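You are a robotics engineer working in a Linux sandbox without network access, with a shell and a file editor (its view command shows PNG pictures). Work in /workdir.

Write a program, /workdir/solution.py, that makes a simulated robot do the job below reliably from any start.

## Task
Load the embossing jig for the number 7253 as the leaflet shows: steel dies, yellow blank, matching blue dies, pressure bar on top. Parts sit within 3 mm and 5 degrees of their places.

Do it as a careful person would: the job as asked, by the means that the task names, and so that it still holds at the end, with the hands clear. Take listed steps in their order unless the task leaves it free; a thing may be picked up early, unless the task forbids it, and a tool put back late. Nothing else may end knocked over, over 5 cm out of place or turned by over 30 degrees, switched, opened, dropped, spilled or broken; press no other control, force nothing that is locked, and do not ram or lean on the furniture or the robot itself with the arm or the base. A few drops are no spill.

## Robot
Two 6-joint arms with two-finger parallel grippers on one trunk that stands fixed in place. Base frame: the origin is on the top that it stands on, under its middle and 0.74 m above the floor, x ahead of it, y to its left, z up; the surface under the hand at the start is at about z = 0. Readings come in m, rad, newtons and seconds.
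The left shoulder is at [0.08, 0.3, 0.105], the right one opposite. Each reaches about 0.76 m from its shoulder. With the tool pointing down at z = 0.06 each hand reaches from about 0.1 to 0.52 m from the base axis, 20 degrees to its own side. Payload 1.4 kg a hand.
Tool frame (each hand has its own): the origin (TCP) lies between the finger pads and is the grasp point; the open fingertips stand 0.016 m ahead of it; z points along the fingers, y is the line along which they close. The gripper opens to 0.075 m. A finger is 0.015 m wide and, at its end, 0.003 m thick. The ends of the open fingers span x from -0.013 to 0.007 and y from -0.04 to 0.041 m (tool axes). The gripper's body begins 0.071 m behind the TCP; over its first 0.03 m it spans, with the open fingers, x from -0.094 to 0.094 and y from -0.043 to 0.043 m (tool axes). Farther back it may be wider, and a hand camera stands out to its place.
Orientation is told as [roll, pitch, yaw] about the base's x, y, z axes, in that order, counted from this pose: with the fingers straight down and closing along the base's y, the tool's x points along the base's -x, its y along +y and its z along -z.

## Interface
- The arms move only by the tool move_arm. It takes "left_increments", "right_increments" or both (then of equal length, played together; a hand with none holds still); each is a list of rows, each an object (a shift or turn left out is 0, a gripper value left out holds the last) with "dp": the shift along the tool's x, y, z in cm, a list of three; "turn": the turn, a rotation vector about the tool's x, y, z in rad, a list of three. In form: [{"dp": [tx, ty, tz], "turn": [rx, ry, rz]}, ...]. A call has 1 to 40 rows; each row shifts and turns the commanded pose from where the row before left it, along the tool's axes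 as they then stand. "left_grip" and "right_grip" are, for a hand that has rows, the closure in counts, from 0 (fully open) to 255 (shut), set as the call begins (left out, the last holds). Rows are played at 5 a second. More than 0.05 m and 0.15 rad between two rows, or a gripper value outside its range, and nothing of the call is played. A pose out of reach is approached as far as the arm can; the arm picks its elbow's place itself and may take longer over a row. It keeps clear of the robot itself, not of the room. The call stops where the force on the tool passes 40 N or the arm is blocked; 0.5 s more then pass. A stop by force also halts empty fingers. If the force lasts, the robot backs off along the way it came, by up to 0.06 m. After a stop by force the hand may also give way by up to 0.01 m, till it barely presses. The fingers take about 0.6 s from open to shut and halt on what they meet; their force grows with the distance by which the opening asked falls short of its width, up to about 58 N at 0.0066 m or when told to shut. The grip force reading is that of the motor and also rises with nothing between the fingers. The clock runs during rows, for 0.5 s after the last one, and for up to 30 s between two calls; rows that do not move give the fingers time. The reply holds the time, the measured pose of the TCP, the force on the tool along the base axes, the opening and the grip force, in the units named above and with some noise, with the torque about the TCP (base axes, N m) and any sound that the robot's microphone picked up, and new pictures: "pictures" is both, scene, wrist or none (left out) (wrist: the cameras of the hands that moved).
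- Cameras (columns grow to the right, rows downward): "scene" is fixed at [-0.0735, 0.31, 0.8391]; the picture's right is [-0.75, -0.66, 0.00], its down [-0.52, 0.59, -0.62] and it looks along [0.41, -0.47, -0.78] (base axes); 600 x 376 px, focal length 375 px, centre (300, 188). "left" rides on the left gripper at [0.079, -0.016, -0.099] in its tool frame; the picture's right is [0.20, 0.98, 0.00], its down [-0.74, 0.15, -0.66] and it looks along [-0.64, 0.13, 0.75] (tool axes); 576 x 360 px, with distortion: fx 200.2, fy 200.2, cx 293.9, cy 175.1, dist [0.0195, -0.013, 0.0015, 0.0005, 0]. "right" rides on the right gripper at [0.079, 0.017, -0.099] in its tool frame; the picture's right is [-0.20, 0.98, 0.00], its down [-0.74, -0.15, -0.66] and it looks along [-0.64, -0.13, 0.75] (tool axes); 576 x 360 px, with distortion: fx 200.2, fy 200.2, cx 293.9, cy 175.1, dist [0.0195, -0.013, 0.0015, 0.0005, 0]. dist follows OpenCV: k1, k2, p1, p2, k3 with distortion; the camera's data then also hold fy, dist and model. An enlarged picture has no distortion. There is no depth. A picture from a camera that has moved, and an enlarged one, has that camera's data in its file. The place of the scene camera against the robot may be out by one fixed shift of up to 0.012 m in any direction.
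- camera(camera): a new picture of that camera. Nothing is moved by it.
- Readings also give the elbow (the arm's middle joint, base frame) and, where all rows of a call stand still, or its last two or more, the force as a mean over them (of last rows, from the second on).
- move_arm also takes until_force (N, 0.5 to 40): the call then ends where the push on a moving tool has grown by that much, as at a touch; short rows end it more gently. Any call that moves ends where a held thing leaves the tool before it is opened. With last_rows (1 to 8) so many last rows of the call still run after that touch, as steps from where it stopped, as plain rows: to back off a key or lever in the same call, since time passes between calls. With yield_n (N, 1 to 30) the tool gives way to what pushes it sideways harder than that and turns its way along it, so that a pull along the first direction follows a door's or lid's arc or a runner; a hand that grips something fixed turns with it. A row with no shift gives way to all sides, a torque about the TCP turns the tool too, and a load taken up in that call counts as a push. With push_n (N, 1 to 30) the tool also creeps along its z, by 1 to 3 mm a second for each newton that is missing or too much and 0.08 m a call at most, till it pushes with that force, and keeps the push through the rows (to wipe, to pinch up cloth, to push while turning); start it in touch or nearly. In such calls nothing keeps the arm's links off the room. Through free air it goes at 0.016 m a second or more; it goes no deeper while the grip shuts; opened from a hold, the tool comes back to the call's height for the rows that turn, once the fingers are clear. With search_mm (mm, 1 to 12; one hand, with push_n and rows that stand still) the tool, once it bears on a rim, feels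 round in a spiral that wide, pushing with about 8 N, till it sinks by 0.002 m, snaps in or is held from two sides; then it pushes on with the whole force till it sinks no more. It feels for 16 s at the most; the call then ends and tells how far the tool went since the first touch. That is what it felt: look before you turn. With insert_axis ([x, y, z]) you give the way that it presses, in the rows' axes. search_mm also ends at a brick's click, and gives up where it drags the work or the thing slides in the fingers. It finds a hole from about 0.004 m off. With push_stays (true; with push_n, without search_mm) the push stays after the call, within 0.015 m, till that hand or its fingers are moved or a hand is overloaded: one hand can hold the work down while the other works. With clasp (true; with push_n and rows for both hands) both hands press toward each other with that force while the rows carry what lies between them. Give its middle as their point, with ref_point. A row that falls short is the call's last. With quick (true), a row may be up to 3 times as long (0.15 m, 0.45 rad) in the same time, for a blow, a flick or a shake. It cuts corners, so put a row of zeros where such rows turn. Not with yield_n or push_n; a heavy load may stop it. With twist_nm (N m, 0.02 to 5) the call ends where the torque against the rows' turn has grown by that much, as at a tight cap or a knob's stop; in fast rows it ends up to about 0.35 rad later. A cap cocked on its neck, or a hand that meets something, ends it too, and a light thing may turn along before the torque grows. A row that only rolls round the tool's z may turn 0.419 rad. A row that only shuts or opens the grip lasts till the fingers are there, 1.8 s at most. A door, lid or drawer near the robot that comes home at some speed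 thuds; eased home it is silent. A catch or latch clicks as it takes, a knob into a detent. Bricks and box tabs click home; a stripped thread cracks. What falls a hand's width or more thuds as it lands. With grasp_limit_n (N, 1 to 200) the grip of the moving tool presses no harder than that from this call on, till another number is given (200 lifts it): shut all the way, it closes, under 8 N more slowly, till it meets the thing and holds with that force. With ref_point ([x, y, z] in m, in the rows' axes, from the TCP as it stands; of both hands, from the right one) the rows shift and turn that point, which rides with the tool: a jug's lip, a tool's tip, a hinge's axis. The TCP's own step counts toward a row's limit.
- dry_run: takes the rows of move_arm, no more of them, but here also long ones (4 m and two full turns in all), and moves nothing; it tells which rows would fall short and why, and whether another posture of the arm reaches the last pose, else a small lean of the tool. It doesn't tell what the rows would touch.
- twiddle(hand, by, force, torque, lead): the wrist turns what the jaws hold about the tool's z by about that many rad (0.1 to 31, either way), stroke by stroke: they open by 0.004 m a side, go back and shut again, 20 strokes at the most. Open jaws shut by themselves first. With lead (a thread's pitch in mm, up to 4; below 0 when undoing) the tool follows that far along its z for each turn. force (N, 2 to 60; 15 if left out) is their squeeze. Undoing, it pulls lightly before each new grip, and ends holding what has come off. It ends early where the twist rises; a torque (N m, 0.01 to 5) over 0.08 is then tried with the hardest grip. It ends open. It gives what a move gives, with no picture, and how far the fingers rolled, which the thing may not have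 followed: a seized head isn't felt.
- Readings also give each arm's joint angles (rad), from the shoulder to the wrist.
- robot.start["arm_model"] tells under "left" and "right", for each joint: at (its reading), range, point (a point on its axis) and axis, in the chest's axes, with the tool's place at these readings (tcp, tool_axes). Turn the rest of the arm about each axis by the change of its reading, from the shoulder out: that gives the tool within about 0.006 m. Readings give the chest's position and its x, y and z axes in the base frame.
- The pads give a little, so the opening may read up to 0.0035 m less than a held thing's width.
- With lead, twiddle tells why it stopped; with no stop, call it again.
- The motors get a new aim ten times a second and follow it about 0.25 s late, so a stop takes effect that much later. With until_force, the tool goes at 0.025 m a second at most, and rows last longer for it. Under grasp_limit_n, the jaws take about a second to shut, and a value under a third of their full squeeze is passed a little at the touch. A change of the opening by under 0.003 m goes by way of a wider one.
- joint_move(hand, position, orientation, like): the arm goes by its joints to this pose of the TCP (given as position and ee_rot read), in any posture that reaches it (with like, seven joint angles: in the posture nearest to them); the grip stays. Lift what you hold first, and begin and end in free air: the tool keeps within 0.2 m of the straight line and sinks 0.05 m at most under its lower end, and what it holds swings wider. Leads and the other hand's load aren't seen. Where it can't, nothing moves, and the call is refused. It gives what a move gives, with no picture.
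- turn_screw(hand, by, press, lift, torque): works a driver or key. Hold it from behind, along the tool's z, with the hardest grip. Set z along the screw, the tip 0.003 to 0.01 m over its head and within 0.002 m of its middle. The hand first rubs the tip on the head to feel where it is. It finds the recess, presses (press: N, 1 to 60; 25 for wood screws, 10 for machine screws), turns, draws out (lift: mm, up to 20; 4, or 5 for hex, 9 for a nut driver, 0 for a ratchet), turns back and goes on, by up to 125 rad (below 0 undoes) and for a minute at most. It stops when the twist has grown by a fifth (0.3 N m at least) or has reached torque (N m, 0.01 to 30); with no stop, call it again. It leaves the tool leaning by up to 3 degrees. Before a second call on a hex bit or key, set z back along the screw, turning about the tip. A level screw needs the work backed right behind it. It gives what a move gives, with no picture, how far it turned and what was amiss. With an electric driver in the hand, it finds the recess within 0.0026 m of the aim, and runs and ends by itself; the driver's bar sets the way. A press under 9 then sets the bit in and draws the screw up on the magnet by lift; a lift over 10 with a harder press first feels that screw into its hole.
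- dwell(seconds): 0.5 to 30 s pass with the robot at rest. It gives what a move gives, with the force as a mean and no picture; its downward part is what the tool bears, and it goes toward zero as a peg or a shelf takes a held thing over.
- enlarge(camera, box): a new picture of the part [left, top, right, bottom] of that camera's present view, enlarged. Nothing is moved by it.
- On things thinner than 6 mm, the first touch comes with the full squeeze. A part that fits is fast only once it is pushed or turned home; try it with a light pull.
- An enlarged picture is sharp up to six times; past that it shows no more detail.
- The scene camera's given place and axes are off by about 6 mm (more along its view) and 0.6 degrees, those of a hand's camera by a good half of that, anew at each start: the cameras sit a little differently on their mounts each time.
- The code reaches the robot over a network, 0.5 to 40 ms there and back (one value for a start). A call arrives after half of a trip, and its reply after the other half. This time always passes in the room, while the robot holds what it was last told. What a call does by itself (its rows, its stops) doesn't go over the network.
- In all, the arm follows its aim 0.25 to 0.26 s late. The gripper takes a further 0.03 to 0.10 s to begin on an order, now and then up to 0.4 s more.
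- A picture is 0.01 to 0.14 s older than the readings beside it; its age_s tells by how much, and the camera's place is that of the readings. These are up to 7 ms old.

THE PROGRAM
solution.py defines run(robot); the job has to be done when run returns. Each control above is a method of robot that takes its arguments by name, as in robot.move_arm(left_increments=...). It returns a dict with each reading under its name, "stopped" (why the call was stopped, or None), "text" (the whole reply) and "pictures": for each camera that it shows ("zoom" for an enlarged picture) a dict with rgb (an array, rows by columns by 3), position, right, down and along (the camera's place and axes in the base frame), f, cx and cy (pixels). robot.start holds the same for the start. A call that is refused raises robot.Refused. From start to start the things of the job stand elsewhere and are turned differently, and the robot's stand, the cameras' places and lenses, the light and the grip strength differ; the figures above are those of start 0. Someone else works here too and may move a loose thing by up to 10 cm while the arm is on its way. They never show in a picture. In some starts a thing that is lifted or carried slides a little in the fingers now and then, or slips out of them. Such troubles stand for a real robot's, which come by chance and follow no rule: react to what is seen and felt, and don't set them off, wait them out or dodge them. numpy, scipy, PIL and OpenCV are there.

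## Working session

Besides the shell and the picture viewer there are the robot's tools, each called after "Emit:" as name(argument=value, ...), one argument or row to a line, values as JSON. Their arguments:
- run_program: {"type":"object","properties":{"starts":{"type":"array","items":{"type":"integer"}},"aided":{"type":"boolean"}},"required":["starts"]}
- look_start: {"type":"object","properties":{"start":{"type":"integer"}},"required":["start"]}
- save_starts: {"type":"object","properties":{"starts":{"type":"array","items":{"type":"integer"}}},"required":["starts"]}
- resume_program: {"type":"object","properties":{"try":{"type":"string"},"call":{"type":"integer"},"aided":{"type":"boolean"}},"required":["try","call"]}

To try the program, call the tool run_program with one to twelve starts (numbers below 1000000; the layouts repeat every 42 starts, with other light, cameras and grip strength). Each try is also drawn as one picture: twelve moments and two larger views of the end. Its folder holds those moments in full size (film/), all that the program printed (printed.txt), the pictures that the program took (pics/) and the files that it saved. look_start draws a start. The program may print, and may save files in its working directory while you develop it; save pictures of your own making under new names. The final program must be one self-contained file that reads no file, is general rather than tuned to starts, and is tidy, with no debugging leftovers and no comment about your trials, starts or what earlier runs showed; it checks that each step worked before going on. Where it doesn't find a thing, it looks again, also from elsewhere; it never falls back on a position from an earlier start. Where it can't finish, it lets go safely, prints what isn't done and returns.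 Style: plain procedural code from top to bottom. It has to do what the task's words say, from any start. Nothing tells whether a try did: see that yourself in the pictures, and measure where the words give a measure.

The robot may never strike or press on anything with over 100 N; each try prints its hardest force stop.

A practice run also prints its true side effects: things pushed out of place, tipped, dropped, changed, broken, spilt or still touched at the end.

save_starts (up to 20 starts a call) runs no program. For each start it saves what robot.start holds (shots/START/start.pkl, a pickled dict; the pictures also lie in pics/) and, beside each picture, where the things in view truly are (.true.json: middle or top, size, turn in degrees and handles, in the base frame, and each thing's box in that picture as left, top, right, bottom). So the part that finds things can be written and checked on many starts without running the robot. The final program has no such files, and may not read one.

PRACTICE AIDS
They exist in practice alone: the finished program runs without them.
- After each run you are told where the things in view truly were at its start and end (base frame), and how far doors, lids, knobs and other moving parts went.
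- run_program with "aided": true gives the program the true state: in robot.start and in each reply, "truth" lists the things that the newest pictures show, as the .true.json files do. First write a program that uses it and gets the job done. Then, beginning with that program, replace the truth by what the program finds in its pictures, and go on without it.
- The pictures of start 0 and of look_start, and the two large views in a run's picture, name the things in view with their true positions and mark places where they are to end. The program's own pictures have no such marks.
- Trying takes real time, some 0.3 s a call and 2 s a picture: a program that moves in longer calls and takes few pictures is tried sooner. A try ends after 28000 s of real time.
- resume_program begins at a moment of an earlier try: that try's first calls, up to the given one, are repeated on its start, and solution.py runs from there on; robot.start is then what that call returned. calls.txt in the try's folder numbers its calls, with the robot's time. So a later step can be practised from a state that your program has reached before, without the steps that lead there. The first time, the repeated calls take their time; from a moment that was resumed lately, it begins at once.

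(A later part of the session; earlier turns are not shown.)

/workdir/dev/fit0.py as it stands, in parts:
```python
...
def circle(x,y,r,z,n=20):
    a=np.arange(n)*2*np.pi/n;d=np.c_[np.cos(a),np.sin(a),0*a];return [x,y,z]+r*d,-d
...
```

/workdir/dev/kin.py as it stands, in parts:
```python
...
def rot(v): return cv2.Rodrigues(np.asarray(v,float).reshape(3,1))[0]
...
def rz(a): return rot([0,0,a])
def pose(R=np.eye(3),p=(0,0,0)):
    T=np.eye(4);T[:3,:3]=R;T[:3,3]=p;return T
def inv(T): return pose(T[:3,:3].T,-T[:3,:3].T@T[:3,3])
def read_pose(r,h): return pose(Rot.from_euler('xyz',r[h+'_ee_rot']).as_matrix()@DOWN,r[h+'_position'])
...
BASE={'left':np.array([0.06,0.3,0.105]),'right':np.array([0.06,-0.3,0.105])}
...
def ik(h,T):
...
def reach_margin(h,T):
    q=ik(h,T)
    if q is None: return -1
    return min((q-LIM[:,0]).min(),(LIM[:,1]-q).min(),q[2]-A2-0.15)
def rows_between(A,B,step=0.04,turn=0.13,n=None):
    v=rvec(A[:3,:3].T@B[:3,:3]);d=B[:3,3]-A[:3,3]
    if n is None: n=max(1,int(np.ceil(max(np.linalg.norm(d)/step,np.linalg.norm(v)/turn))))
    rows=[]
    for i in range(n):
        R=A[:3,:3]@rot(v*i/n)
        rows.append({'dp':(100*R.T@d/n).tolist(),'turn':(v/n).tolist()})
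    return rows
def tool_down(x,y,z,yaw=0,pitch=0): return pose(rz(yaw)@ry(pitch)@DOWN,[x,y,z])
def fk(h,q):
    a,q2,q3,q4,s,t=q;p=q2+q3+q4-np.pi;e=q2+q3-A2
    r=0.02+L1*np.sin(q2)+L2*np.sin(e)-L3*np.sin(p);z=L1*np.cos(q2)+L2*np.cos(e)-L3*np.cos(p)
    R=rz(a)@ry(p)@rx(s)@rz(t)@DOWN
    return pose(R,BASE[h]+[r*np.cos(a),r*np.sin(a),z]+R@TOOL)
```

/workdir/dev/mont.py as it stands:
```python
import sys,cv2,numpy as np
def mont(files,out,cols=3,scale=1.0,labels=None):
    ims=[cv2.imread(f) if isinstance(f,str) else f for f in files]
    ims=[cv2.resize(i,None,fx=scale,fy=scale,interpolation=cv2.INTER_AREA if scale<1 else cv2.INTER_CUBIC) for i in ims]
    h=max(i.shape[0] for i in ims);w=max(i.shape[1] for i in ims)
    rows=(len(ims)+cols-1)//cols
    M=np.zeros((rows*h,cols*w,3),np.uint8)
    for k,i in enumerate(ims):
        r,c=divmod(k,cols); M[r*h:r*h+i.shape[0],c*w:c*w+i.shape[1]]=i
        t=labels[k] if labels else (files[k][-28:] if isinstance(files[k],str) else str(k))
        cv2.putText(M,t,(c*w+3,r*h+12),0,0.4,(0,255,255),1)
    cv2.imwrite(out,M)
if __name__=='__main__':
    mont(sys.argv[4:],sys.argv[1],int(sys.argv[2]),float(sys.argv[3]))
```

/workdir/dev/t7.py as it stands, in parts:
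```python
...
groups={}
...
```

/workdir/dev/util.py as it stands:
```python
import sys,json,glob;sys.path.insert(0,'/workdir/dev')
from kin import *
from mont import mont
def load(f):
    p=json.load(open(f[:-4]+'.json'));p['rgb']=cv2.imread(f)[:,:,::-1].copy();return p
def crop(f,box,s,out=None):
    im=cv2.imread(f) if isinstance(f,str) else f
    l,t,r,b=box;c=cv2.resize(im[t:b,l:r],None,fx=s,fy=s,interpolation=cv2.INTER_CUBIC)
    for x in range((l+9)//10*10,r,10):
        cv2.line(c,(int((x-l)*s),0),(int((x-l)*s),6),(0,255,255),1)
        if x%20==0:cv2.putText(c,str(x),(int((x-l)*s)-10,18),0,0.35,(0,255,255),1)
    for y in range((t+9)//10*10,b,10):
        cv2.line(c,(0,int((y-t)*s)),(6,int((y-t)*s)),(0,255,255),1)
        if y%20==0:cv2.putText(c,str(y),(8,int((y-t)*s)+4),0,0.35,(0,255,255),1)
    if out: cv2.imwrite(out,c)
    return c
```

```bash
cd /workdir/dev; sed -n '1,/^def dT/p' t7.py > t8.py; cat >> t8.py <<'E'
for k in [(2,'left'),(2,'right'),(5,'left'),(5,'right')]:
    g=groups[k];h=k[1];print(k)
    for f in g:
        T=f['J']@inv(f['CJ'])@inv(f['X']);q=ik(h,T)
        print(np.degrees(f['qr']).round(0),np.degrees(q-f['qr']).round(1),np.degrees(f['qc']-f['qr']).round(1),(f['X'][:3,3]*1000).round(1))
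E
python3 t8.py
```

```text
(2, 'left')
[-58.  22.  78.  71.  12. -74.] [-2.   1.3  1.4 -1.7  3.7 -1.9] [-0.2  0.6 -0.5 -0.7  0.4 -0.4] [ 80.4 -17.  -99.1]
[-57.  27.  69.  74.   2. -56.] [-2.4  1.3  1.2 -1.9  4.2 -1.9] [ 0.4  0.4 -0.3  0.1 -0.4  0.2] [ 80.3 -16.3 -99.2]
[-43.  18.  87.  65. -10.  98.] [-0.9  0.6  2.1 -2.3  4.2 -3.5] [ 0.1 -0.8  0.4 -0.4 -0.3  0.3] [ 77.6 -16.1 -99.6]
[-43.  18.  75.  83.   4.  79.] [-1.5 -0.6  3.8 -3.5  4.6 -2.7] [-0.1  0.1 -0.3  0.2  0.7  0. ] [ 77.8 -15.8 -99.4]
[-40.  27.  73.  83. -16. 109.] [-1.3 -0.2  2.9 -2.8  4.5 -2.8] [ 0.1  0.5  0.6 -0.6 -0.3  0.8] [ 77.9 -16.5 -99.7]
[-39.  25.  64.  80. -11.   2.] [-1.9  1.3  0.5 -1.8  4.3 -2. ] [-0.1 -0.8  0.4 -0.5 -0.6 -0.3] [ 79.5 -15.  -99.8]
[-45.  23.  74.  77.  -9. -84.] [-2.4  0.1  2.5 -2.6  3.7 -1.5] [-0.4 -1.1  1.  -0.8  0.7 -0.2] [ 80.2 -16.6 -99.7]
[-51.  28.  62.  79.  -4.  31.] [-1.5  1.9 -0.2 -1.2  4.5 -2.6] [-0.2 -0.9  0.9 -0.2  0.2  0.4] [ 79.1 -14.8 -99.7]
[-47. -14. 113.  62.   4.  95.] [-1.5 -0.9  5.6 -5.6  5.6 -3.5] [-0.1 -0.7  0.8 -0.5  0.5  0.6] [ 77.7 -16.  -99.5]
[-56.  46.  42.  76.   4. -68.] [-1.7  2.8 -1.5 -0.1  3.6 -2.3] [-0.2  0.5 -0.2  0.1  0.5 -0.3] [ 80.3 -16.2 -99.6]
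[-39.  11.  83.  66.  -6.  55.] [-1.1  0.7  1.4 -2.   3.6 -3.6] [ 0.4 -0.7  0.3 -0.4 -0.3  0.2] [ 78.3 -15.5 -99.4]
[-50.  26.  73.  78.  -6. -86.] [-1.4  0.7  1.8 -2.   2.5 -1.9] [-0.3 -1.1  0.6 -0.3  0.6 -0.3] [ 80.3 -16.8 -99.7]
[-57.   3.  98.  59.   4. -37.] [-2.7  1.6  1.6 -2.8  4.7 -1.9] [-0.3 -1.1  1.1 -0.7  0.7  0.3] [ 80.4 -15.8 -99.7]
[-52.  -9.  98.  68.   3.  -2.] [-3.7 -0.6  5.5 -5.7  6.3 -1.9] [ 0.4 -0.7 -0.1  0.5 -0.3  0.4] [ 79.7 -15.2 -99.2]
(2, 'right')
[ 26.  13.  92.  66.   6. -74.] [-0.9  0.2  1.9 -1.4  0.5  0.6] [ 0.4 -0.9  0.8 -0.9  0.1 -0.4] [ 78.9  16.1 -99.3]
[ 31.  24.  70.  76.   8. -44.] [-1.   0.8  0.9 -0.3  0.8  0.5] [ 0.4  0.5 -0.4  0.2  0.3  0.3] [ 79.   16.1 -99.3]
[ 53.  24.  77.  76. -13.  33.] [-0.4  1.5  0.5 -0.2 -0.1 -0.4] [ 0.3 -0.7  0.4 -0.3 -0.5  0.4] [ 79.3  16.7 -98.9]
[ 48.  22.  67.  79.  -9. -34.] [-0.6  0.1  2.1 -1.   0.6  0.6] [-0.1 -1.   0.3 -0.2  0.1 -0.3] [ 79.2  16.2 -99.2]
[43. 27. 67. 79. 15. 33.] [ 0.1  1.3  0.3  0.1 -0.3 -0.2] [-0.1  0.4 -0.2  0.3  0.2  0.4] [ 79.6  16.3 -98.9]
[ 44.  -9. 100.  66.   0.  52.] [-0.5  0.3  2.  -1.   0.1  0.2] [ 0.3 -0.7  0.8 -0.6 -0.5  0.6] [ 79.2  16.7 -99.4]
[ 43.  22.  73.  71.  -4. -11.] [-0.6  0.6  1.1 -0.4  0.7  0.6] [-0.1  0.7 -0.7  0.6 -0.1 -0.4] [ 79.5  16.1 -99.1]
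[ 59.  16.  76.  82. -15.  15.] [-1.1  0.3  1.7 -0.7  0.5  0.4] [ 0.5 -1.   0.8  0.4 -0.7  0.4] [ 79.2  16.5 -98.8]
[ 43.  18.  81.  80. -13. -60.] [-0.8  0.3  1.6 -1.   0.7  0.6] [-0.2 -0.5  0.1 -0.1  0.4 -0.6] [ 79.1  16.2 -99.2]
[ 35.  20.  80.  82.   7. -92.] [-0.5 -0.5  2.8 -2.   0.1  0.2] [-0.3  0.4  0.4 -0.2  0.6 -0.2] [ 79.   16.3 -98.9]
[ 46.  17.  77.  70.  -1. -10.] [-1.   0.3  1.6 -0.6  0.7  0.6] [ 0.5 -0.8  0.7 -0.6 -0.1  0.5] [ 79.3  16.1 -99. ]
[  36.   12.   87.   82.    2. -111.] [-0.6 -0.6  2.9 -2.1  0.2  0.4] [-0.1 -0.5  0.1  0.5  0.1 -0.3] [ 78.8  16.4 -98.8]
[38. 14. 81. 67. -3. 34.] [ 0.1  1.   0.8 -0.4 -0.2 -0.4] [ 0.2 -0.6  0.4 -0.3  0.2  0.5] [ 79.6  16.6 -99.2]
[ 48.  25.  72.  74.  -4. -39.] [-0.9  0.4  1.5 -0.8  0.5  0.5] [ 0.3  0.8 -0.6  0.7  0.3 -0.2] [ 79.3  15.6 -99.5]
(5, 'left')
[-58.  22.  78.  71.  12. -74.] [-2.2 -3.5  6.8 -6.3  1.6  2.3] [-0.2  0.6 -0.6 -0.5  0.4 -0.6] [ 79.6 -17.2 -99.4]
[-57.  27.  69.  74.   2. -56.] [-1.5 -2.9  5.6 -5.4  0.5  1.3] [ 0.3  0.6 -0.7  0.3 -0.4  0.2] [ 80.1 -16.7 -99.4]
[-43.  18.  88.  65. -10.  98.] [-0.9 -0.9  2.1 -2.9  1.   0.7] [ 0.1 -0.6  0.1  0.  -0.2  0.6] [ 77.8 -15.7 -99.9]
[-43.  18.  75.  83.   5.  79.] [-0.9 -2.3  4.3 -4.4  0.7  0.7] [-0.   0.2 -0.5  0.3  0.4 -0.3] [ 77.9 -15.5 -99.1]
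[-40.  27.  74.  83. -16. 109.] [-0.8 -1.9  4.  -4.3  1.   0.7] [ 0.1  0.4  0.5 -0.2 -0.4  0.8] [ 77.9 -16.1 -99.6]
[-39.  25.  63.  81. -11.   2.] [-1.  -1.8  3.8 -4.5  0.8  1.1] [-0.2 -1.3  0.8 -0.7 -0.3 -0.2] [ 79.9 -15.4 -99.5]
[-45.  22.  75.  77.  -9. -84.] [-3.3 -6.2  9.8 -9.   3.1  3.5] [-0.4 -0.8  0.6 -0.5  0.5 -0.1] [ 80.  -17.3 -99.8]
[-51.  28.  62.  79.  -5.  31.] [-1.1 -0.8  2.2 -3.4  1.1  1. ] [-0.2 -0.6  0.4  0.   0.3  0.5] [ 79.4 -14.9 -99.4]
[-47. -15. 113.  62.   4.  95.] [-1.4 -3.1  5.3 -5.4  2.   0.4] [ 0.1 -0.5  0.3 -0.   0.3  0.2] [ 77.6 -15.6 -99.5]
[-56.  46.  42.  77.   4. -68.] [-1.  -1.2  3.7 -3.9  0.   1.2] [-0.2  0.4 -0.1  0.1  0.4 -0.4] [ 80.  -17.  -99.4]
[-39.  12.  83.  66.  -6.  54.] [-0.5 -1.4  2.5 -3.3  0.2  0.1] [ 0.4 -0.9  0.5 -0.2 -0.3  0.4] [ 78.7 -14.8 -99.9]
[-50.  25.  73.  78.  -5. -86.] [-1.  -3.2  5.8 -5.5  0.1  1.7] [-0.3 -0.6 -0.   0.   0.4 -0.6] [ 79.7 -17.3 -99.2]
[-57.   3.  99.  59.   4. -37.] [-2.3 -0.8  2.6 -3.9  1.5  1.8] [-0.1 -0.7  0.4 -0.3  0.3  0.2] [ 80.3 -16.3 -99.7]
[-52.  -9.  99.  68.   3.  -2.] [-1.3 -2.6  4.  -4.3  0.4  0. ] [ 0.5 -0.6 -0.7  0.7 -0.5  0.3] [ 79.9 -15.4 -99.6]
(5, 'right')
[ 26.  13.  92.  65.   6. -74.] [ 1.2 -1.7  2.9 -3.2  0.6  3.5] [ 0.4 -0.5  0.2 -0.3 -0.1 -0.3] [ 78.6  16.  -98.8]
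[ 32.  23.  70.  76.   8. -44.] [ 1.  -1.9  3.5 -3.3  0.7  3.6] [ 0.3  0.7 -0.7  0.3  0.6  0.3] [ 79.   15.9 -99.2]
[ 53.  24.  77.  76. -13.  33.] [ 0.8 -1.3  3.3 -3.3  0.7  3.5] [ 0.4 -0.9  0.7 -0.4 -0.8  0.3] [ 79.3  16.1 -98.8]
[ 48.  22.  67.  80.  -9. -34.] [ 1.7 -1.7  3.7 -3.2  0.4  3.2] [-0.2 -1.2  0.5 -0.6  0.1 -0.3] [ 79.3  16.1 -99. ]
[43. 27. 67. 80. 15. 33.] [ 1.1 -2.4  5.  -4.8  0.3  3.7] [-0.2  0.3 -0.2  0.   0.1  0.2] [ 79.2  16.2 -99.3]
[ 44.  -9. 101.  65.   0.  53.] [ 0.9 -2.1  3.2 -3.   0.5  3.9] [ 0.1 -0.5  0.5 -0.3 -0.4  0.4] [ 79.3  16.5 -98.9]
[ 43.  21.  73.  71.  -4. -12.] [ 1.3 -2.2  4.2 -3.5  0.6  3.7] [-0.4  0.9 -1.2  0.6  0.3 -0.1] [ 79.2  15.9 -98.9]
[ 59.  16.  77.  82. -15.  15.] [ 1.8 -1.   3.3 -3.3  0.1  2.6] [ 0.2 -0.4 -0.   0.8 -0.3  0.4] [ 79.   16.4 -99. ]
[ 43.  18.  80.  81. -13. -60.] [ 1.8 -1.1  2.7 -2.6  1.   2.9] [-0.2 -0.7  0.4 -0.2  0.3 -0.4] [ 78.9  16.2 -98.7]
[ 35.  21.  80.  82.   7. -92.] [ 1.8 -0.8  1.9 -3.   0.8  3. ] [-0.3  0.   0.2 -0.   0.4 -0.2] [ 78.5  15.9 -98.8]
[46. 17. 77. 70. -1. -9.] [ 1.2 -1.8  3.6 -3.3  0.3  3.5] [ 0.2 -0.7  0.3 -0.3 -0.1  0.4] [ 79.4  16.2 -99.2]
[  37.   12.   87.   82.    2. -111.] [ 2.  -1.5  3.  -3.9  0.7  2.8] [-0.4 -0.5  0.1  0.4  0.5 -0.1] [ 78.6  16.5 -98.8]
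[39. 15. 81. 67. -3. 33.] [ 0.7 -1.7  3.4 -3.1  0.6  4. ] [-0.  -0.9  0.6 -0.4  0.3  0.8] [ 79.4  16.6 -99. ]
[ 48.  25.  72.  74.  -4. -39.] [ 1.3 -1.1  2.8 -2.9  0.4  3.2] [ 0.4  0.8 -1.   0.8  0.2 -0.4] [ 79.1  16.  -98.7]
```

```bash
cd /workdir/dev; cat > t9.py <<'E'
from util import *
def truth(s):
    out={}
    for c in('scene','left','right'):
        for t in json.load(open(f'../shots/{s}/pics/000_{c}.true.json'))['things']: out[(t['name'],*t['centre'])]=t
    return list(out.values())
def P(t,z): return pose(rz(np.radians(t['yaw'])),[*t['centre'][:2],z])
def up(T,dz): T=T.copy();T[2,3]+=dz;return T
def ok(h,T,dz): return reach_margin(h,T)>0.03 and reach_margin(h,up(T,dz))>0.03
if __name__=='__main__':
  for s in range(32):
    L=truth(s);jig=[t for t in L if 'jig' in t['name']][0];J=P(jig,0);leaf=[t for t in L if 'leaf' in t['name'] or 'card' in t['name']]
    txt=[];k={'steel die':0,'nylon die':0}
    for t in L:
        n=t['name']
        if n in k: x=(k[n]-1.5)*.05;k[n]+=1;yaws=(90,-90,0,180);z0=.018;z1=.035 if n[0]=='s' else .052;S=[J@pose(p=[x,0,z1])];dz=.04 if n[0]=='s' else .025
        elif n in('plate blank','pressure bar'): yaws=(0,180);z0=.03 if n[1]=='l' else .018;z1=.044 if n[1]=='l' else .066;S=[J@pose(rz(a),[0,0,z1]) for a in(0,np.pi)];dz=.03
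        else: continue
        best=None;bp=None;bl=None
        for p in (0,-10,10,-20,20,25,30,35,40,45,50):
            for h in BASE:
                for y in yaws:
                    G=tool_down(0,0,0,np.radians(y),-np.radians(p))
                    a=ok(h,P(t,z0)@G,.03);b=any(ok(h,T@G,dz) for T in S) and (y in(90,-90) or n not in k)
                    if a and bp is None: bp=f'{h[0]}{p}'
                    if b and bl is None: bl=f'{h[0]}{p}'
                    if a and b and best is None: best=f'{h[0].upper()}{p}'
        d=min([np.hypot(*np.maximum(abs((inv(P(l,0))@P(t,0))[:2,3])-np.array(l['size'][:2])/2,0)) for l in leaf]+[9])
        txt.append(n[:2]+':'+(best if best and abs(int(best[1:]))<=20 else f'[{best} {bp}>{bl}]')+(f'({d*1000:.0f})' if d<.11 else ''))
    print(s,jig['centre'][:2],int(jig['yaw']),' '.join(txt))
E
python3 t9.py; python3 - <<'E'
import sys;sys.path.insert(0,'/workdir/dev');import os;os.chdir('/workdir/dev')
from t9 import *
import collections
c=collections.Counter()
for s in range(32):
    for t in truth(s): c[(t['name'],tuple(t['size']))]+=1
print(c)
E
```

```text
0 [0.249, -0.104] -140 pl:L-10 pr:R0 st:L10 st:L10 st:L10 st:R0 ny:R0 ny:R10 ny:R0 ny:R0
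1 [0.324, -0.024] -109 pl:L0 pr:R0 st:L0 st:L0 st:L0 st:R0 ny:R0 ny:R0 ny:R0 ny:R0
2 [0.345, -0.03] -90 pl:L0 pr:R0 st:L0 st:[None l0>l0] st:[None l0>r0] st:L-20 ny:R10 ny:R0 ny:R0 ny:R0
3 [0.249, -0.062] -15 pl:L0 pr:R0 st:L0 st:L0 st:L0 ny:R0 ny:[None r0>l0] ny:R0 ny:R0
4 [0.265, -0.329] 75 pl:R0 pr:R0 st:[R25 r-20>r0](71) st:R10 st:R0 st:R0 ny:[R30 r30>r0](95) ny:R0 ny:R10(51) ny:[R30 r30>r0]
5 [0.345, -0.03] -90 pl:L10 pr:R10 st:L0 st:L0 st:R0 st:L-20 ny:L0 ny:R0 ny:R0 ny:R0
6 [0.271, -0.083] 154 pl:L0(95) pr:R0(60) st:L-10 st:L10 st:R-10 st:[None l0>l0] ny:R0 ny:R0 ny:[None r0>l0] ny:R0
7 [0.239, -0.156] -88 pl:R-20 pr:R0(109) st:R0 st:L0 st:R0 st:[R40 l30>r0](39) ny:R0 ny:R0 ny:R0 ny:R0
8 [0.345, -0.13] -90 pl:R-20(72) pr:R0 st:L10 st:R0 st:L-20 st:R10(60) ny:R0 ny:[None r0>r0] ny:[None r0>r0] ny:R0
9 [0.345, -0.03] -90 pl:L0 pr:R0 st:[R45 l0>l0] st:L0 st:[None l0>r0] st:R0 ny:R10 ny:R0 ny:R-10 ny:R0
10 [0.301, 0.243] 73 pl:L-20 pr:L0 st:L0 st:[None l10>l0] st:L0 st:[L45 l45>l0] ny:L0 ny:L0 ny:L0 ny:L0
11 [0.457, 0.219] 48 pl:L0 pr:L0 st:[None l0>l0] st:L0 st:[None None>l0] st:[None l0>l10] ny:L0 ny:[None r0>l0] ny:[None l0>l0] ny:[None l0>l10]
12 [0.345, -0.03] -90 pl:L0 pr:R0 st:[None l0>l0] st:L0 st:L10 st:L-20 ny:R10 ny:R0 ny:R0 ny:L-20
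13 [0.345, -0.03] -90 pl:L0 pr:R0 st:L0 st:L0 st:R0 st:L-20 ny:R10 ny:[None r0>l0] ny:R0 ny:R0
14 [0.345, -0.03] -90 pl:L0 pr:R0 st:[None l0>l0] st:L0 st:L10 st:L-20 ny:R10 ny:R0 ny:R0 ny:R0
15 [0.289, -0.162] -167 pl:R-20(45) pr:R0 st:[L25 l0>r0] st:R0 st:R0 st:R0 ny:R0(63) ny:R0 ny:R0 ny:R0
16 [0.336, -0.131] -45 pl:R0(61) pr:R-10(47) st:L0 st:R0 st:R0 st:R0 ny:[None r0>l0] ny:R0 ny:[None r20>r0] ny:R0
17 [0.339, 0.276] 118 pl:[None None>l0] pr:[None r0>l0] st:L10 st:L0 st:[None l-10>l0] st:[None l30>l0] ny:L0 ny:L0 ny:L0 ny:L-20
18 [0.328, -0.047] -90 pl:L0 pr:R0 st:L0 st:L0 st:L10 st:L20 ny:R0 ny:L0 ny:R0 ny:[None r0>r0]
19 [0.194, -0.215] 91 pl:[L25 l10>r0](102) pr:R0 st:R0 st:[None l0>r0] st:R0(94) st:L0 ny:R0 ny:R0 ny:R0 ny:R-10
20 [0.345, -0.03] -90 pl:L0 pr:R0 st:L0 st:[None l0>l0] st:L10 st:L-20 ny:R10 ny:R0 ny:R0 ny:R0
21 [0.327, 0.209] -152 pl:[L25 l25>l0] pr:L0 st:[None None>l0] st:L0 st:[None l0>l0] st:[None l45>l0] ny:L0 ny:L-10 ny:[None l0>l0] ny:L-10
22 [0.345, -0.03] -90 pl:L0 pr:R0 st:R10 st:L0 st:L10 st:L-20 ny:L0 ny:[None r0>l0] ny:R0 ny:[None r0>r0]
23 [0.26, -0.004] 32 pl:L0 pr:R0 st:[R50 l0>l0] st:L0 st:[None l0>l0] st:L0 ny:R0 ny:R0 ny:R0 ny:R0
24 [0.345, -0.03] -90 pl:L0 pr:R0 st:R10 st:L0 st:L10 st:L20 ny:[None r0>l0] ny:[None r0>l0] ny:R0 ny:R0
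25 [0.345, -0.03] -90 pl:L20 pr:R0 st:L0 st:L0 st:L10 st:L20 ny:[L45 r0>l0] ny:L0 ny:R0 ny:[None r0>r0]
26 [0.298, -0.149] -47 pl:R0 pr:R-20 st:L0 st:L-10 st:R0 st:R20 ny:R0 ny:[None r25>r0] ny:R0 ny:R0
27 [0.354, 0.247] -53 pl:L-10 pr:L0 st:[None l20>l0] st:L20 st:L0 st:[None l45>l0] ny:L0 ny:L0 ny:L-20
28 [0.22, -0.086] 147 pl:[L30 l-10>l0](48) pr:R0(34) st:L0 st:R0 st:L0 st:L0 ny:[None r0>l0] ny:R0 ny:R0 ny:R0
29 [0.345, -0.03] -90 pl:L0 pr:R0 st:[None l0>l0] st:L0 st:L10 st:L20 ny:L0 ny:R0 ny:R0 ny:R0
30 [0.196, -0.115] 83 pl:[L30 l-10>r0] pr:R0 st:L-10 st:L10 st:L0 st:L0 ny:R-10 ny:R0 ny:R0 ny:R0
31 [0.261, -0.009] -153 pl:L0 pr:R0 st:[R30 r-20>l0] st:L0 st:L0 st:[None l0>l0] ny:R0 ny:R0 ny:R0 ny:R-10
Counter({('steel die', (0.032, 0.068, 0.016)): 127, ('nylon die', (0.032, 0.068, 0.014)): 127, ('reflective tape roll', (0.076, 0.076, 0.025)): 121, ('embossing jig', (0.29, 0.1, 0.071)): 32, ('plate blank', (0.22, 0.045, 0.001)): 32, ('pressure bar', (0.26, 0.018, 0.014)): 32, ('wooden batten', (0.16, 0.024, 0.018)): 25, ('printing screen', (0.19, 0.13, 0.02)): 8, ('embossing leaflet', (0.42, 0.193, 0.265)): 8})
```

```bash
cd /workdir/dev; cat > t10.py <<'E'
from t9 import *
for s in range(32):
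    for t in truth(s):
        n=t['name']
        if not any(k in n for k in('die','blank','bar','jig')): continue
        d={h:np.array(t['centre'][:2])-BASE[h][:2] for h in BASE};h=min(d,key=lambda h:np.hypot(*d[h]));r=np.hypot(*d[h]);az=np.degrees(np.arctan2(d[h][1],d[h][0]))
        if r>0.53 or r<0.2: print(s,n,t['centre'][:2],h,'r %.3f az %.0f'%(r,az),'x-axis vs radial %.0f'%((t['yaw']-az+90)%180-90))
def top(s):
    im=np.full((520,480,3),60,np.uint8);f=lambda p:(int(240-p[1]*300),int(400-p[0]*400*0.75))
    for t in truth(s):
        T=P(t,0);a,b=np.array(t['size'][:2])/2;pts=np.array([f(T[:3,:3]@[x,y,0]+T[:3,3]) for x,y in((a,b),(a,-b),(-a,-b),(-a,b))])
        c={'st':(160,160,160),'ny':(255,100,0),'pl':(0,220,255),'pr':(0,0,255),'wo':(0,220,255)}.get(t['name'][:2],(255,255,255) if 'leaf' in t['name'] else (0,130,0) if 'jig' in t['name'] else (200,0,200))
        cv2.fillConvexPoly(im,pts,c)
    for h in BASE: cv2.circle(im,f(BASE[h]),8,(255,255,255),1);cv2.circle(im,f(BASE[h]),150,(100,100,100),1)
    return im[100:]
S=[10,11,17,21,27,16,4,28,7,15,19,26]
mont([top(s) for s in S],'../tmp/m.png',4,1,[str(s) for s in S])
E
python3 t10.py
```

```text
0 steel die [0.173, 0.172] left r 0.171 az -49 x-axis vs radial -13
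0 nylon die [0.187, -0.326] right r 0.130 az -12 x-axis vs radial 59
0 nylon die [0.194, -0.415] right r 0.177 az -41 x-axis vs radial -63
1 nylon die [0.232, -0.304] right r 0.172 az -1 x-axis vs radial 84
2 steel die [0.174, 0.17] left r 0.173 az -49 x-axis vs radial 39
2 nylon die [0.257, -0.323] right r 0.198 az -7 x-axis vs radial 6
3 nylon die [0.171, -0.211] right r 0.142 az 39 x-axis vs radial -1
4 steel die [0.555, -0.055] right r 0.552 az 26 x-axis vs radial -58
4 nylon die [0.539, -0.624] right r 0.578 az -34 x-axis vs radial 89
4 nylon die [0.368, -0.758] right r 0.552 az -56 x-axis vs radial 46
5 steel die [0.233, 0.326] left r 0.175 az 9 x-axis vs radial 8
6 steel die [0.152, 0.178] left r 0.153 az -53 x-axis vs radial 36
7 steel die [0.544, 0.015] left r 0.562 az -30 x-axis vs radial 18
7 nylon die [0.222, -0.409] right r 0.195 az -34 x-axis vs radial 6
8 nylon die [0.219, -0.197] right r 0.189 az 33 x-axis vs radial 54
9 nylon die [0.18, -0.433] right r 0.179 az -48 x-axis vs radial 12
9 nylon die [0.244, -0.272] right r 0.186 az 9 x-axis vs radial 44
10 steel die [0.688, 0.311] left r 0.628 az 1 x-axis vs radial 75
10 nylon die [0.119, -0.14] right r 0.171 az 70 x-axis vs radial 34
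11 steel die [0.252, 0.273] left r 0.194 az -8 x-axis vs radial 41
11 steel die [0.732, 0.216] left r 0.677 az -7 x-axis vs radial 59
11 nylon die [0.203, -0.216] right r 0.166 az 30 x-axis vs radial 35
12 steel die [0.213, 0.252] left r 0.160 az -17 x-axis vs radial -35
13 steel die [0.23, 0.312] left r 0.170 az 4 x-axis vs radial 73
13 nylon die [0.223, -0.206] right r 0.188 az 30 x-axis vs radial 40
14 steel die [0.185, 0.385] left r 0.151 az 34 x-axis vs radial -5
15 plate blank [0.538, -0.055] right r 0.537 az 27 x-axis vs radial 65
16 steel die [0.188, 0.213] left r 0.155 az -34 x-axis vs radial 46
17 plate blank [0.601, 0.192] left r 0.552 az -11 x-axis vs radial 76
17 steel die [0.64, 0.381] left r 0.586 az 8 x-axis vs radial 6
17 nylon die [0.076, 0.121] left r 0.180 az -85 x-axis vs radial -50
18 nylon die [0.194, -0.176] right r 0.183 az 43 x-axis vs radial 6
18 nylon die [0.209, -0.393] right r 0.176 az -32 x-axis vs radial -53
19 embossing jig [0.194, -0.215] right r 0.159 az 32 x-axis vs radial 59
20 steel die [0.224, 0.368] left r 0.178 az 23 x-axis vs radial 46
20 nylon die [0.181, -0.276] right r 0.123 az 11 x-axis vs radial 56
21 steel die [0.739, 0.216] left r 0.684 az -7 x-axis vs radial -83
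21 steel die [0.686, 0.456] left r 0.645 az 14 x-axis vs radial -78
21 nylon die [0.145, -0.211] right r 0.123 az 46 x-axis vs radial 37
21 nylon die [0.1, 0.139] left r 0.166 az -76 x-axis vs radial -45
22 steel die [0.165, 0.195] left r 0.148 az -45 x-axis vs radial 73
22 nylon die [0.191, -0.318] right r 0.132 az -8 x-axis vs radial 23
23 steel die [0.244, 0.343] left r 0.189 az 13 x-axis vs radial 85
23 nylon die [0.202, -0.191] right r 0.179 az 38 x-axis vs radial -24
24 nylon die [0.224, -0.227] right r 0.180 az 24 x-axis vs radial 53
24 nylon die [0.225, -0.39] right r 0.188 az -29 x-axis vs radial -11
25 steel die [0.196, 0.286] left r 0.137 az -6 x-axis vs radial 16
25 nylon die [0.221, -0.252] right r 0.168 az 17 x-axis vs radial -58
25 nylon die [0.144, -0.342] right r 0.094 az -27 x-axis vs radial 35
26 pressure bar [0.555, -0.101] right r 0.534 az 22 x-axis vs radial -56
26 steel die [0.12, 0.146] left r 0.165 az -69 x-axis vs radial 4
26 nylon die [0.225, -0.252] right r 0.172 az 16 x-axis vs radial 13
26 nylon die [0.605, -0.418] right r 0.558 az -12 x-axis vs radial 73
27 steel die [0.696, 0.326] left r 0.637 az 2 x-axis vs radial -9
28 steel die [0.169, 0.168] left r 0.171 az -50 x-axis vs radial -70
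28 nylon die [0.2, -0.265] right r 0.144 az 14 x-axis vs radial 82
29 steel die [0.259, 0.292] left r 0.199 az -2 x-axis vs radial 61
30 plate blank [0.517, 0.03] left r 0.531 az -31 x-axis vs radial -58
30 nylon die [0.204, -0.36] right r 0.156 az -23 x-axis vs radial 44
31 steel die [0.535, -0.015] right r 0.554 az 31 x-axis vs radial -58
```

View /workdir/tmp/m.png

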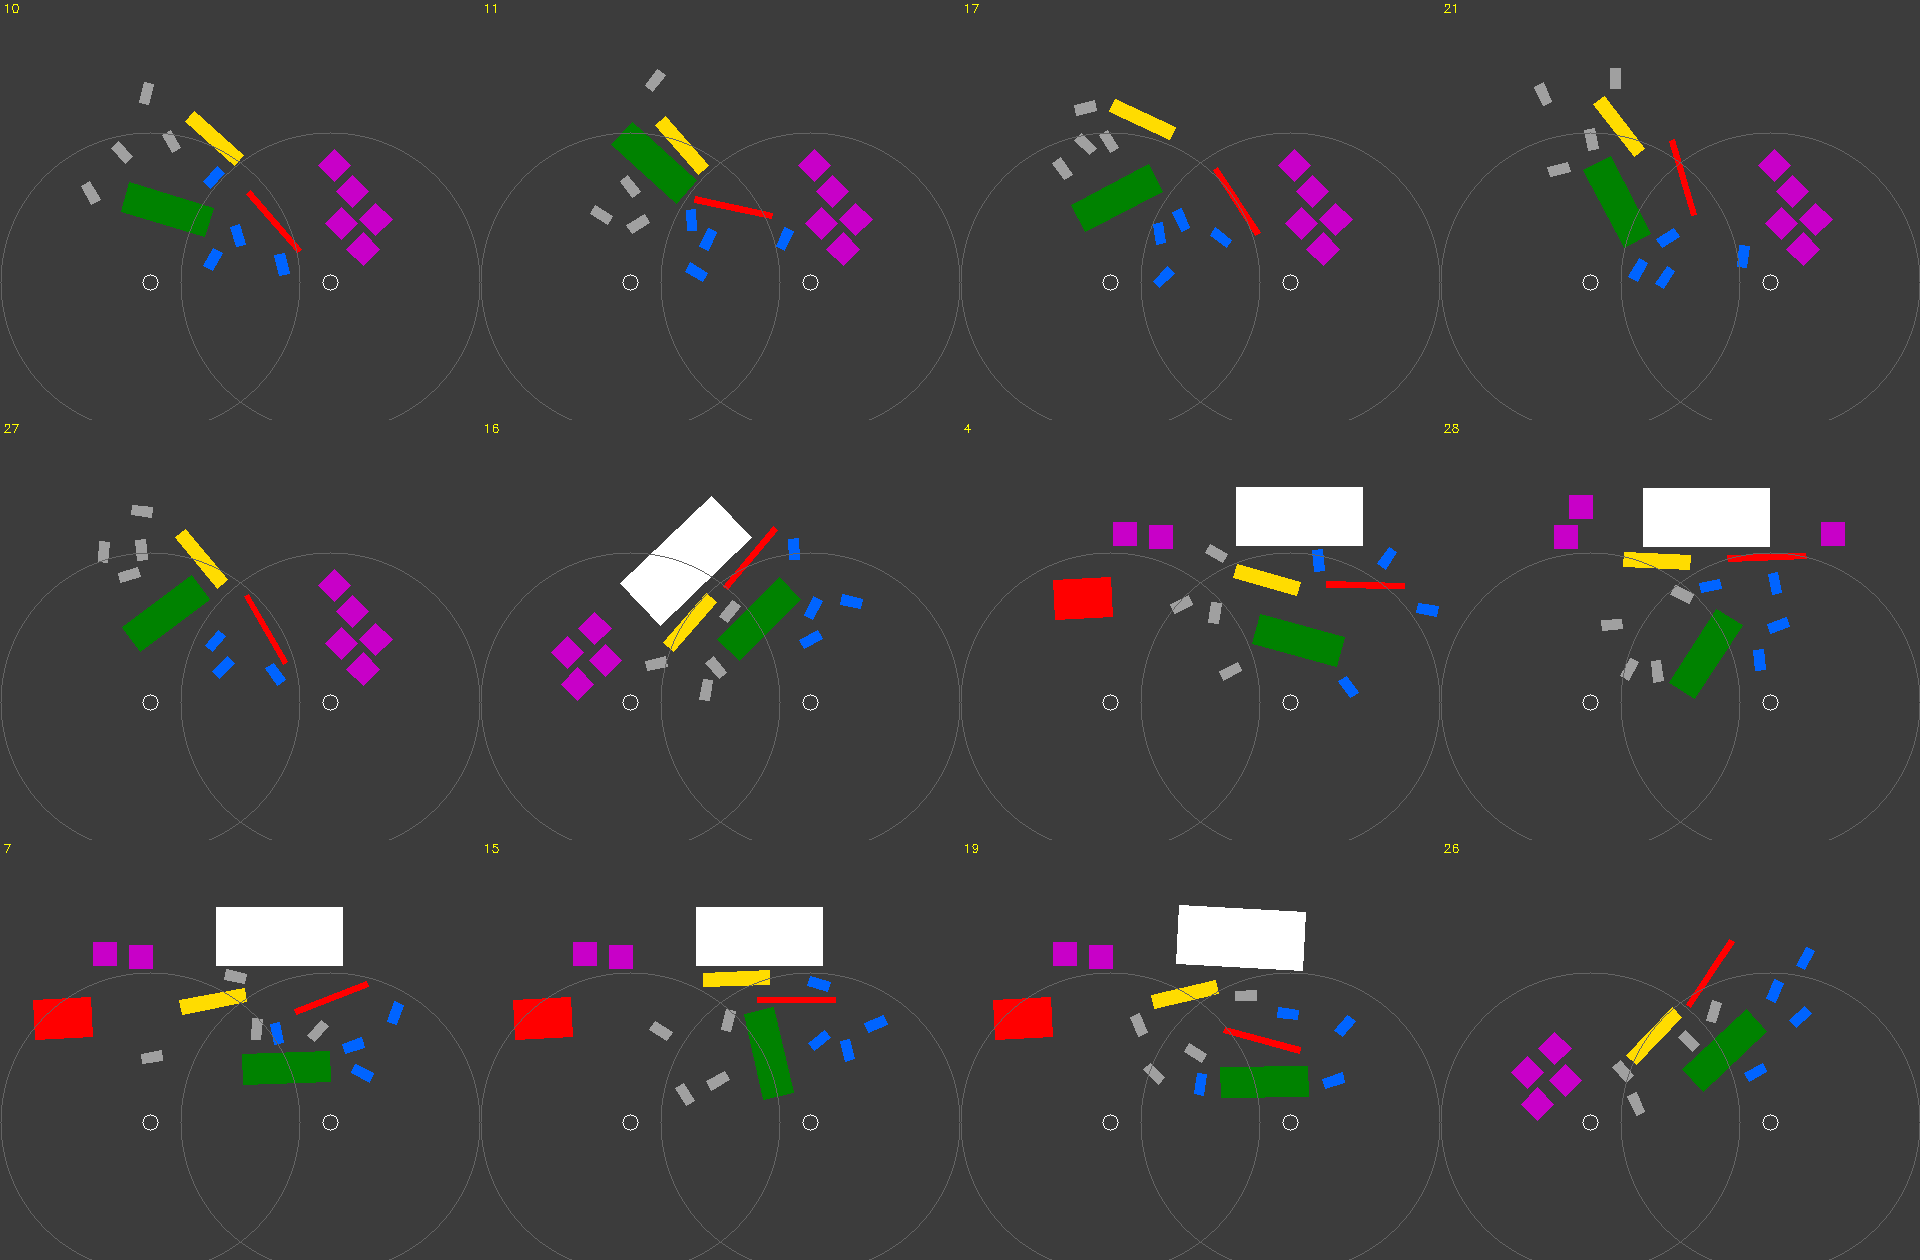

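```bash
cd /workdir/dev; cat > e5.py <<'E'
def run(robot):
    r=robot.start;C={h:read_pose(r,h) for h in BASE};rng=np.random.default_rng(2);log=[]
    def go(h,T,tail=1,**k):
        nonlocal r
        r=robot.move_arm(**{h+'_increments':rows_between(C[h],T)+[{}]*tail},**k);C[h]=T.copy()
    h='left';T0=tool_down(0.36,0.2,0.1,0.4,-0.15);go(h,T0)
    F=np.radians([.25,.6,.5,.35,.4,.3]);last=np.zeros(6)
    for trial in range(6):
        T=pose(rot(rng.normal(0,.015,3))@T0[:3,:3],T0[:3,3]+rng.normal(0,.003,3));qt=ik(h,T)
        for it in range(6):
            q=ik(h,read_pose(r,h));c=ik(h,C[h]);e=qt-q;s=np.sign(e)*(abs(e)>0.0006)
            lag=c-q;new=np.where(s==0,lag,np.where(s*lag>F*0.5,lag,s*F*0.6))
            go(h,fk(h,np.where(s==0,c,qt+new)),tail=0)
            P=read_pose(r,h);q2=ik(h,P)
            print(trial,it,'err mm',(1000*(P[:3,3]-T[:3,3])).round(1),'e',np.degrees(qt-q2).round(2),'lag',np.degrees(ik(h,C[h])-q2).round(2))
        r=robot.dwell(seconds=2);print('  after dwell',np.degrees(qt-ik(h,read_pose(r,h))).round(2))
    d=robot.dry_run(left_increments=rows_between(C[h],tool_down(0.15,0.3,0.02,0,0),n=2));print({k:v for k,v in d.items() if k!='pictures'})
    d=robot.dry_run(left_increments=rows_between(C[h],tool_down(0.3,0.3,0.02,0,0),n=2));print(d['text'])
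    d=robot.dry_run(left_increments=rows_between(C[h],tool_down(0.06,0.06,0.03,-1.57,0),n=2));print(d['text'])
    go(h,tool_down(0.3,0.42,0.1,0.4,0));go(h,tool_down(0.3,0.42,0.05,0.4,0));print(r['left_position'],r['left_contact_force'])
    go(h,tool_down(0.3,0.42,-0.02,0.4,0),until_force=5);print(r['text'])
    r=robot.move_arm(left_increments=[{},{}]);print(r['left_position'],r['left_contact_force'])
    for k in range(5):
        r=robot.move_arm(left_increments=[{'dp':[0,0,0.3]}]);print('press',r['left_position'],r['left_contact_force'])
    for k in range(10):
        r=robot.move_arm(left_increments=[{'dp':[0,0,-0.3]}]);print('lift',r['left_position'],r['left_contact_force'])
    r=robot.move_arm(left_increments=[{'dp':[0,0,-3]}]*2)
E
cat kin.py e5.py > ../solution.py
```

```text
(no output)
```

Emit:
run_program(
  starts=[1],
)

```text
start 1: the program ran to its end; ended at 60 s after 66 calls; force stops 0; side effects: none; picture: runs/009_start1/film.png
truly, at the start (base frame, m): embossing jig middle [0.324, -0.024, 0.036], turned -109.0 degrees; plate blank middle [0.491, 0.138, 0.019], turned -95.0 degrees; pressure bar middle [0.517, -0.129, 0.007], turned 104.0 degrees; steel die middle [0.263, 0.272, 0.008], turned -29.0 degrees; steel die middle [0.424, 0.293, 0.008], turned -112.0 degrees; steel die middle [0.292, 0.183, 0.008], turned 178.0 degrees; steel die middle [0.138, 0.006, 0.008], turned 43.0 degrees; nylon die middle [0.391, -0.295, 0.007], turned -157.0 degrees; nylon die middle [0.486, -0.36, 0.007], turned 80.0 degrees; nylon die middle [0.436, -0.434, 0.007], turned 43.0 degrees; nylon die middle [0.232, -0.304, 0.007], turned -97.0 degrees; wooden batten middle [0.491, 0.138, 0.009], turned -95.0 degrees; reflective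 tape roll middle [0.61, 0.43, 0.013], turned -180.0 degrees; reflective tape roll middle [0.62, -0.46, 0.013], turned 180.0 degrees; reflective tape roll middle [0.71, 0.38, 0.013], turned 180.0 degrees; reflective tape roll middle [0.62, 0.55, 0.013], turned -180.0 degrees
truly, at the end (base frame, m): embossing jig middle [0.324, -0.024, 0.036], turned -109.0 degrees; plate blank middle [0.491, 0.138, 0.019], turned -95.0 degrees; pressure bar middle [0.517, -0.129, 0.007], turned 104.0 degrees; steel die middle [0.263, 0.272, 0.008], turned -29.0 degrees; steel die middle [0.424, 0.293, 0.008], turned -112.0 degrees; steel die middle [0.292, 0.183, 0.008], turned 178.0 degrees; steel die middle [0.138, 0.006, 0.008], turned 43.0 degrees; nylon die middle [0.391, -0.295, 0.007], turned -157.0 degrees; nylon die middle [0.486, -0.36, 0.007], turned 80.0 degrees; nylon die middle [0.436, -0.434, 0.007], turned 43.0 degrees; nylon die middle [0.232, -0.304, 0.007], turned -97.0 degrees; printing screen middle [0.405, 0.69, 0.01], turned -87.0 degrees; reflective tape roll middle [0.62, -0.46, 0.013], turned 180.0 degrees; reflective tape roll middle [0.61, 0.43, 0.013], turned -180.0 degrees; wooden batten middle [0.491, 0.138, 0.009], turned -95.0 degrees; reflective tape roll middle [0.62, 0.55, 0.013], turned -180.0 degrees
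42 -0.01  0.37]
  after dwell [-0.16  0.22 -0.45  0.13  0.17 -0.12]
{'stopped': None, 'text': "left hand would fall short: row 2 (row 2: the arm would meet the robot's body; short by 0.05 m and 0.087 rad; no clear posture reaches the last pose from here; it does with the tool turned by [0.367, 0.367, 0.0] rad about the base axes)", 'left hand would fall short': "row 2 (row 2: the arm would meet the robot's body; short by 0.05 m and 0.087 rad; no clear posture reaches the last pose from here; it does with the tool turned by [0.367, 0.367, 0.0] rad about the base axes)"}
every row is in reach
left hand would fall short: row 2 (row 2: the arm would meet the robot's body; short by 0.029 m and 0.175 rad; no clear posture reaches the last pose from here)
[0.3011, 0.422, 0.0546] [-0.5, -0.6, -0.1]
time_s: 47.8
left_position: [0.3014, 0.4223, 0.0175]
left_ee_rot: [0.007, -0.01, 0.4]
left_contact_force: [1.4, 0.5, 2.3]
left_ft_torque: [0.05, 0.07, 0.01]
left_gripper_width: 0.0748
left_grip_force: 0.0
left_joint angles: [-0.456, 0.236, 0.0, 1.998, 0.897, 1.578, -0.056]
left_elbow: [0.133, 0.3373, 0.3619]
right_position: [0.3969, -0.2951, 0.1244]
right_ee_rot: [0.007, 0.017, -0.002]
right_contact_force: [0.4, 0.9, -0.5]
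right_ft_torque: [0.0, 0.0, -0.02]
right_gripper_width: 0.075
right_grip_force: 0.0
right_joint angles: [0.009, 0.445, 0.0, 1.285, 1.429, 1.564, 0.01]
right_elbow: [0.1959, -0.2987, 0.3425]
left joints allow a turn about the tool's z of: [2.094, -2.269]
chest position: [0.0, 0.0003, 0.1051]
chest axes: [[1.0, 0.0, 0.0], [0.0, 1.0, 0.0], [0.0, 0.0, 1.0]]
stopped in row 2 (left hand): the force on the tool changed by as much as was asked; the commanded pose now lies on the row's line, as far along as the tool got
[0.3012, 0.4222, 0.0176] [-0.8, -0.3, -0.3]
press [0.3014, 0.4223, 0.0174] [-0.6, -0.3, 1.5]
press [0.3016, 0.4222, 0.0173] [0.0, 0.6, 3.2]
press [0.3016, 0.4222, 0.0171] [0.4, -0.6, 6.8]
press [0.3017, 0.4221, 0.017] [1.4, -0.2, 9.2]
press [0.3016, 0.4225, 0.0169] [1.2, 0.0, 9.9]
lift [0.3017, 0.4222, 0.017] [1.4, -0.1, 9.0]
lift [0.3016, 0.4224, 0.0172] [1.0, -0.3, 7.6]
lift [0.3017, 0.4221, 0.0173] [-0.8, -0.7, 4.9]
lift [0.3015, 0.4222, 0.0175] [0.0, 0.1, 3.0]
lift [0.3012, 0.4223, 0.0176] [-0.7, -1.3, 1.5]
lift [0.2994, 0.4215, 0.0181] [0.5, -0.3, 0.0]
lift [0.297, 0.4204, 0.0189] [0.2, -1.1, 0.4]
lift [0.2972, 0.4199, 0.0211] [0.5, 0.0, -0.6]
lift [0.2973, 0.4204, 0.0241] [0.0, -1.1, -1.7]
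lift [0.2973, 0.4199, 0.0272] [-0.1, -0.2, -0.4]
```

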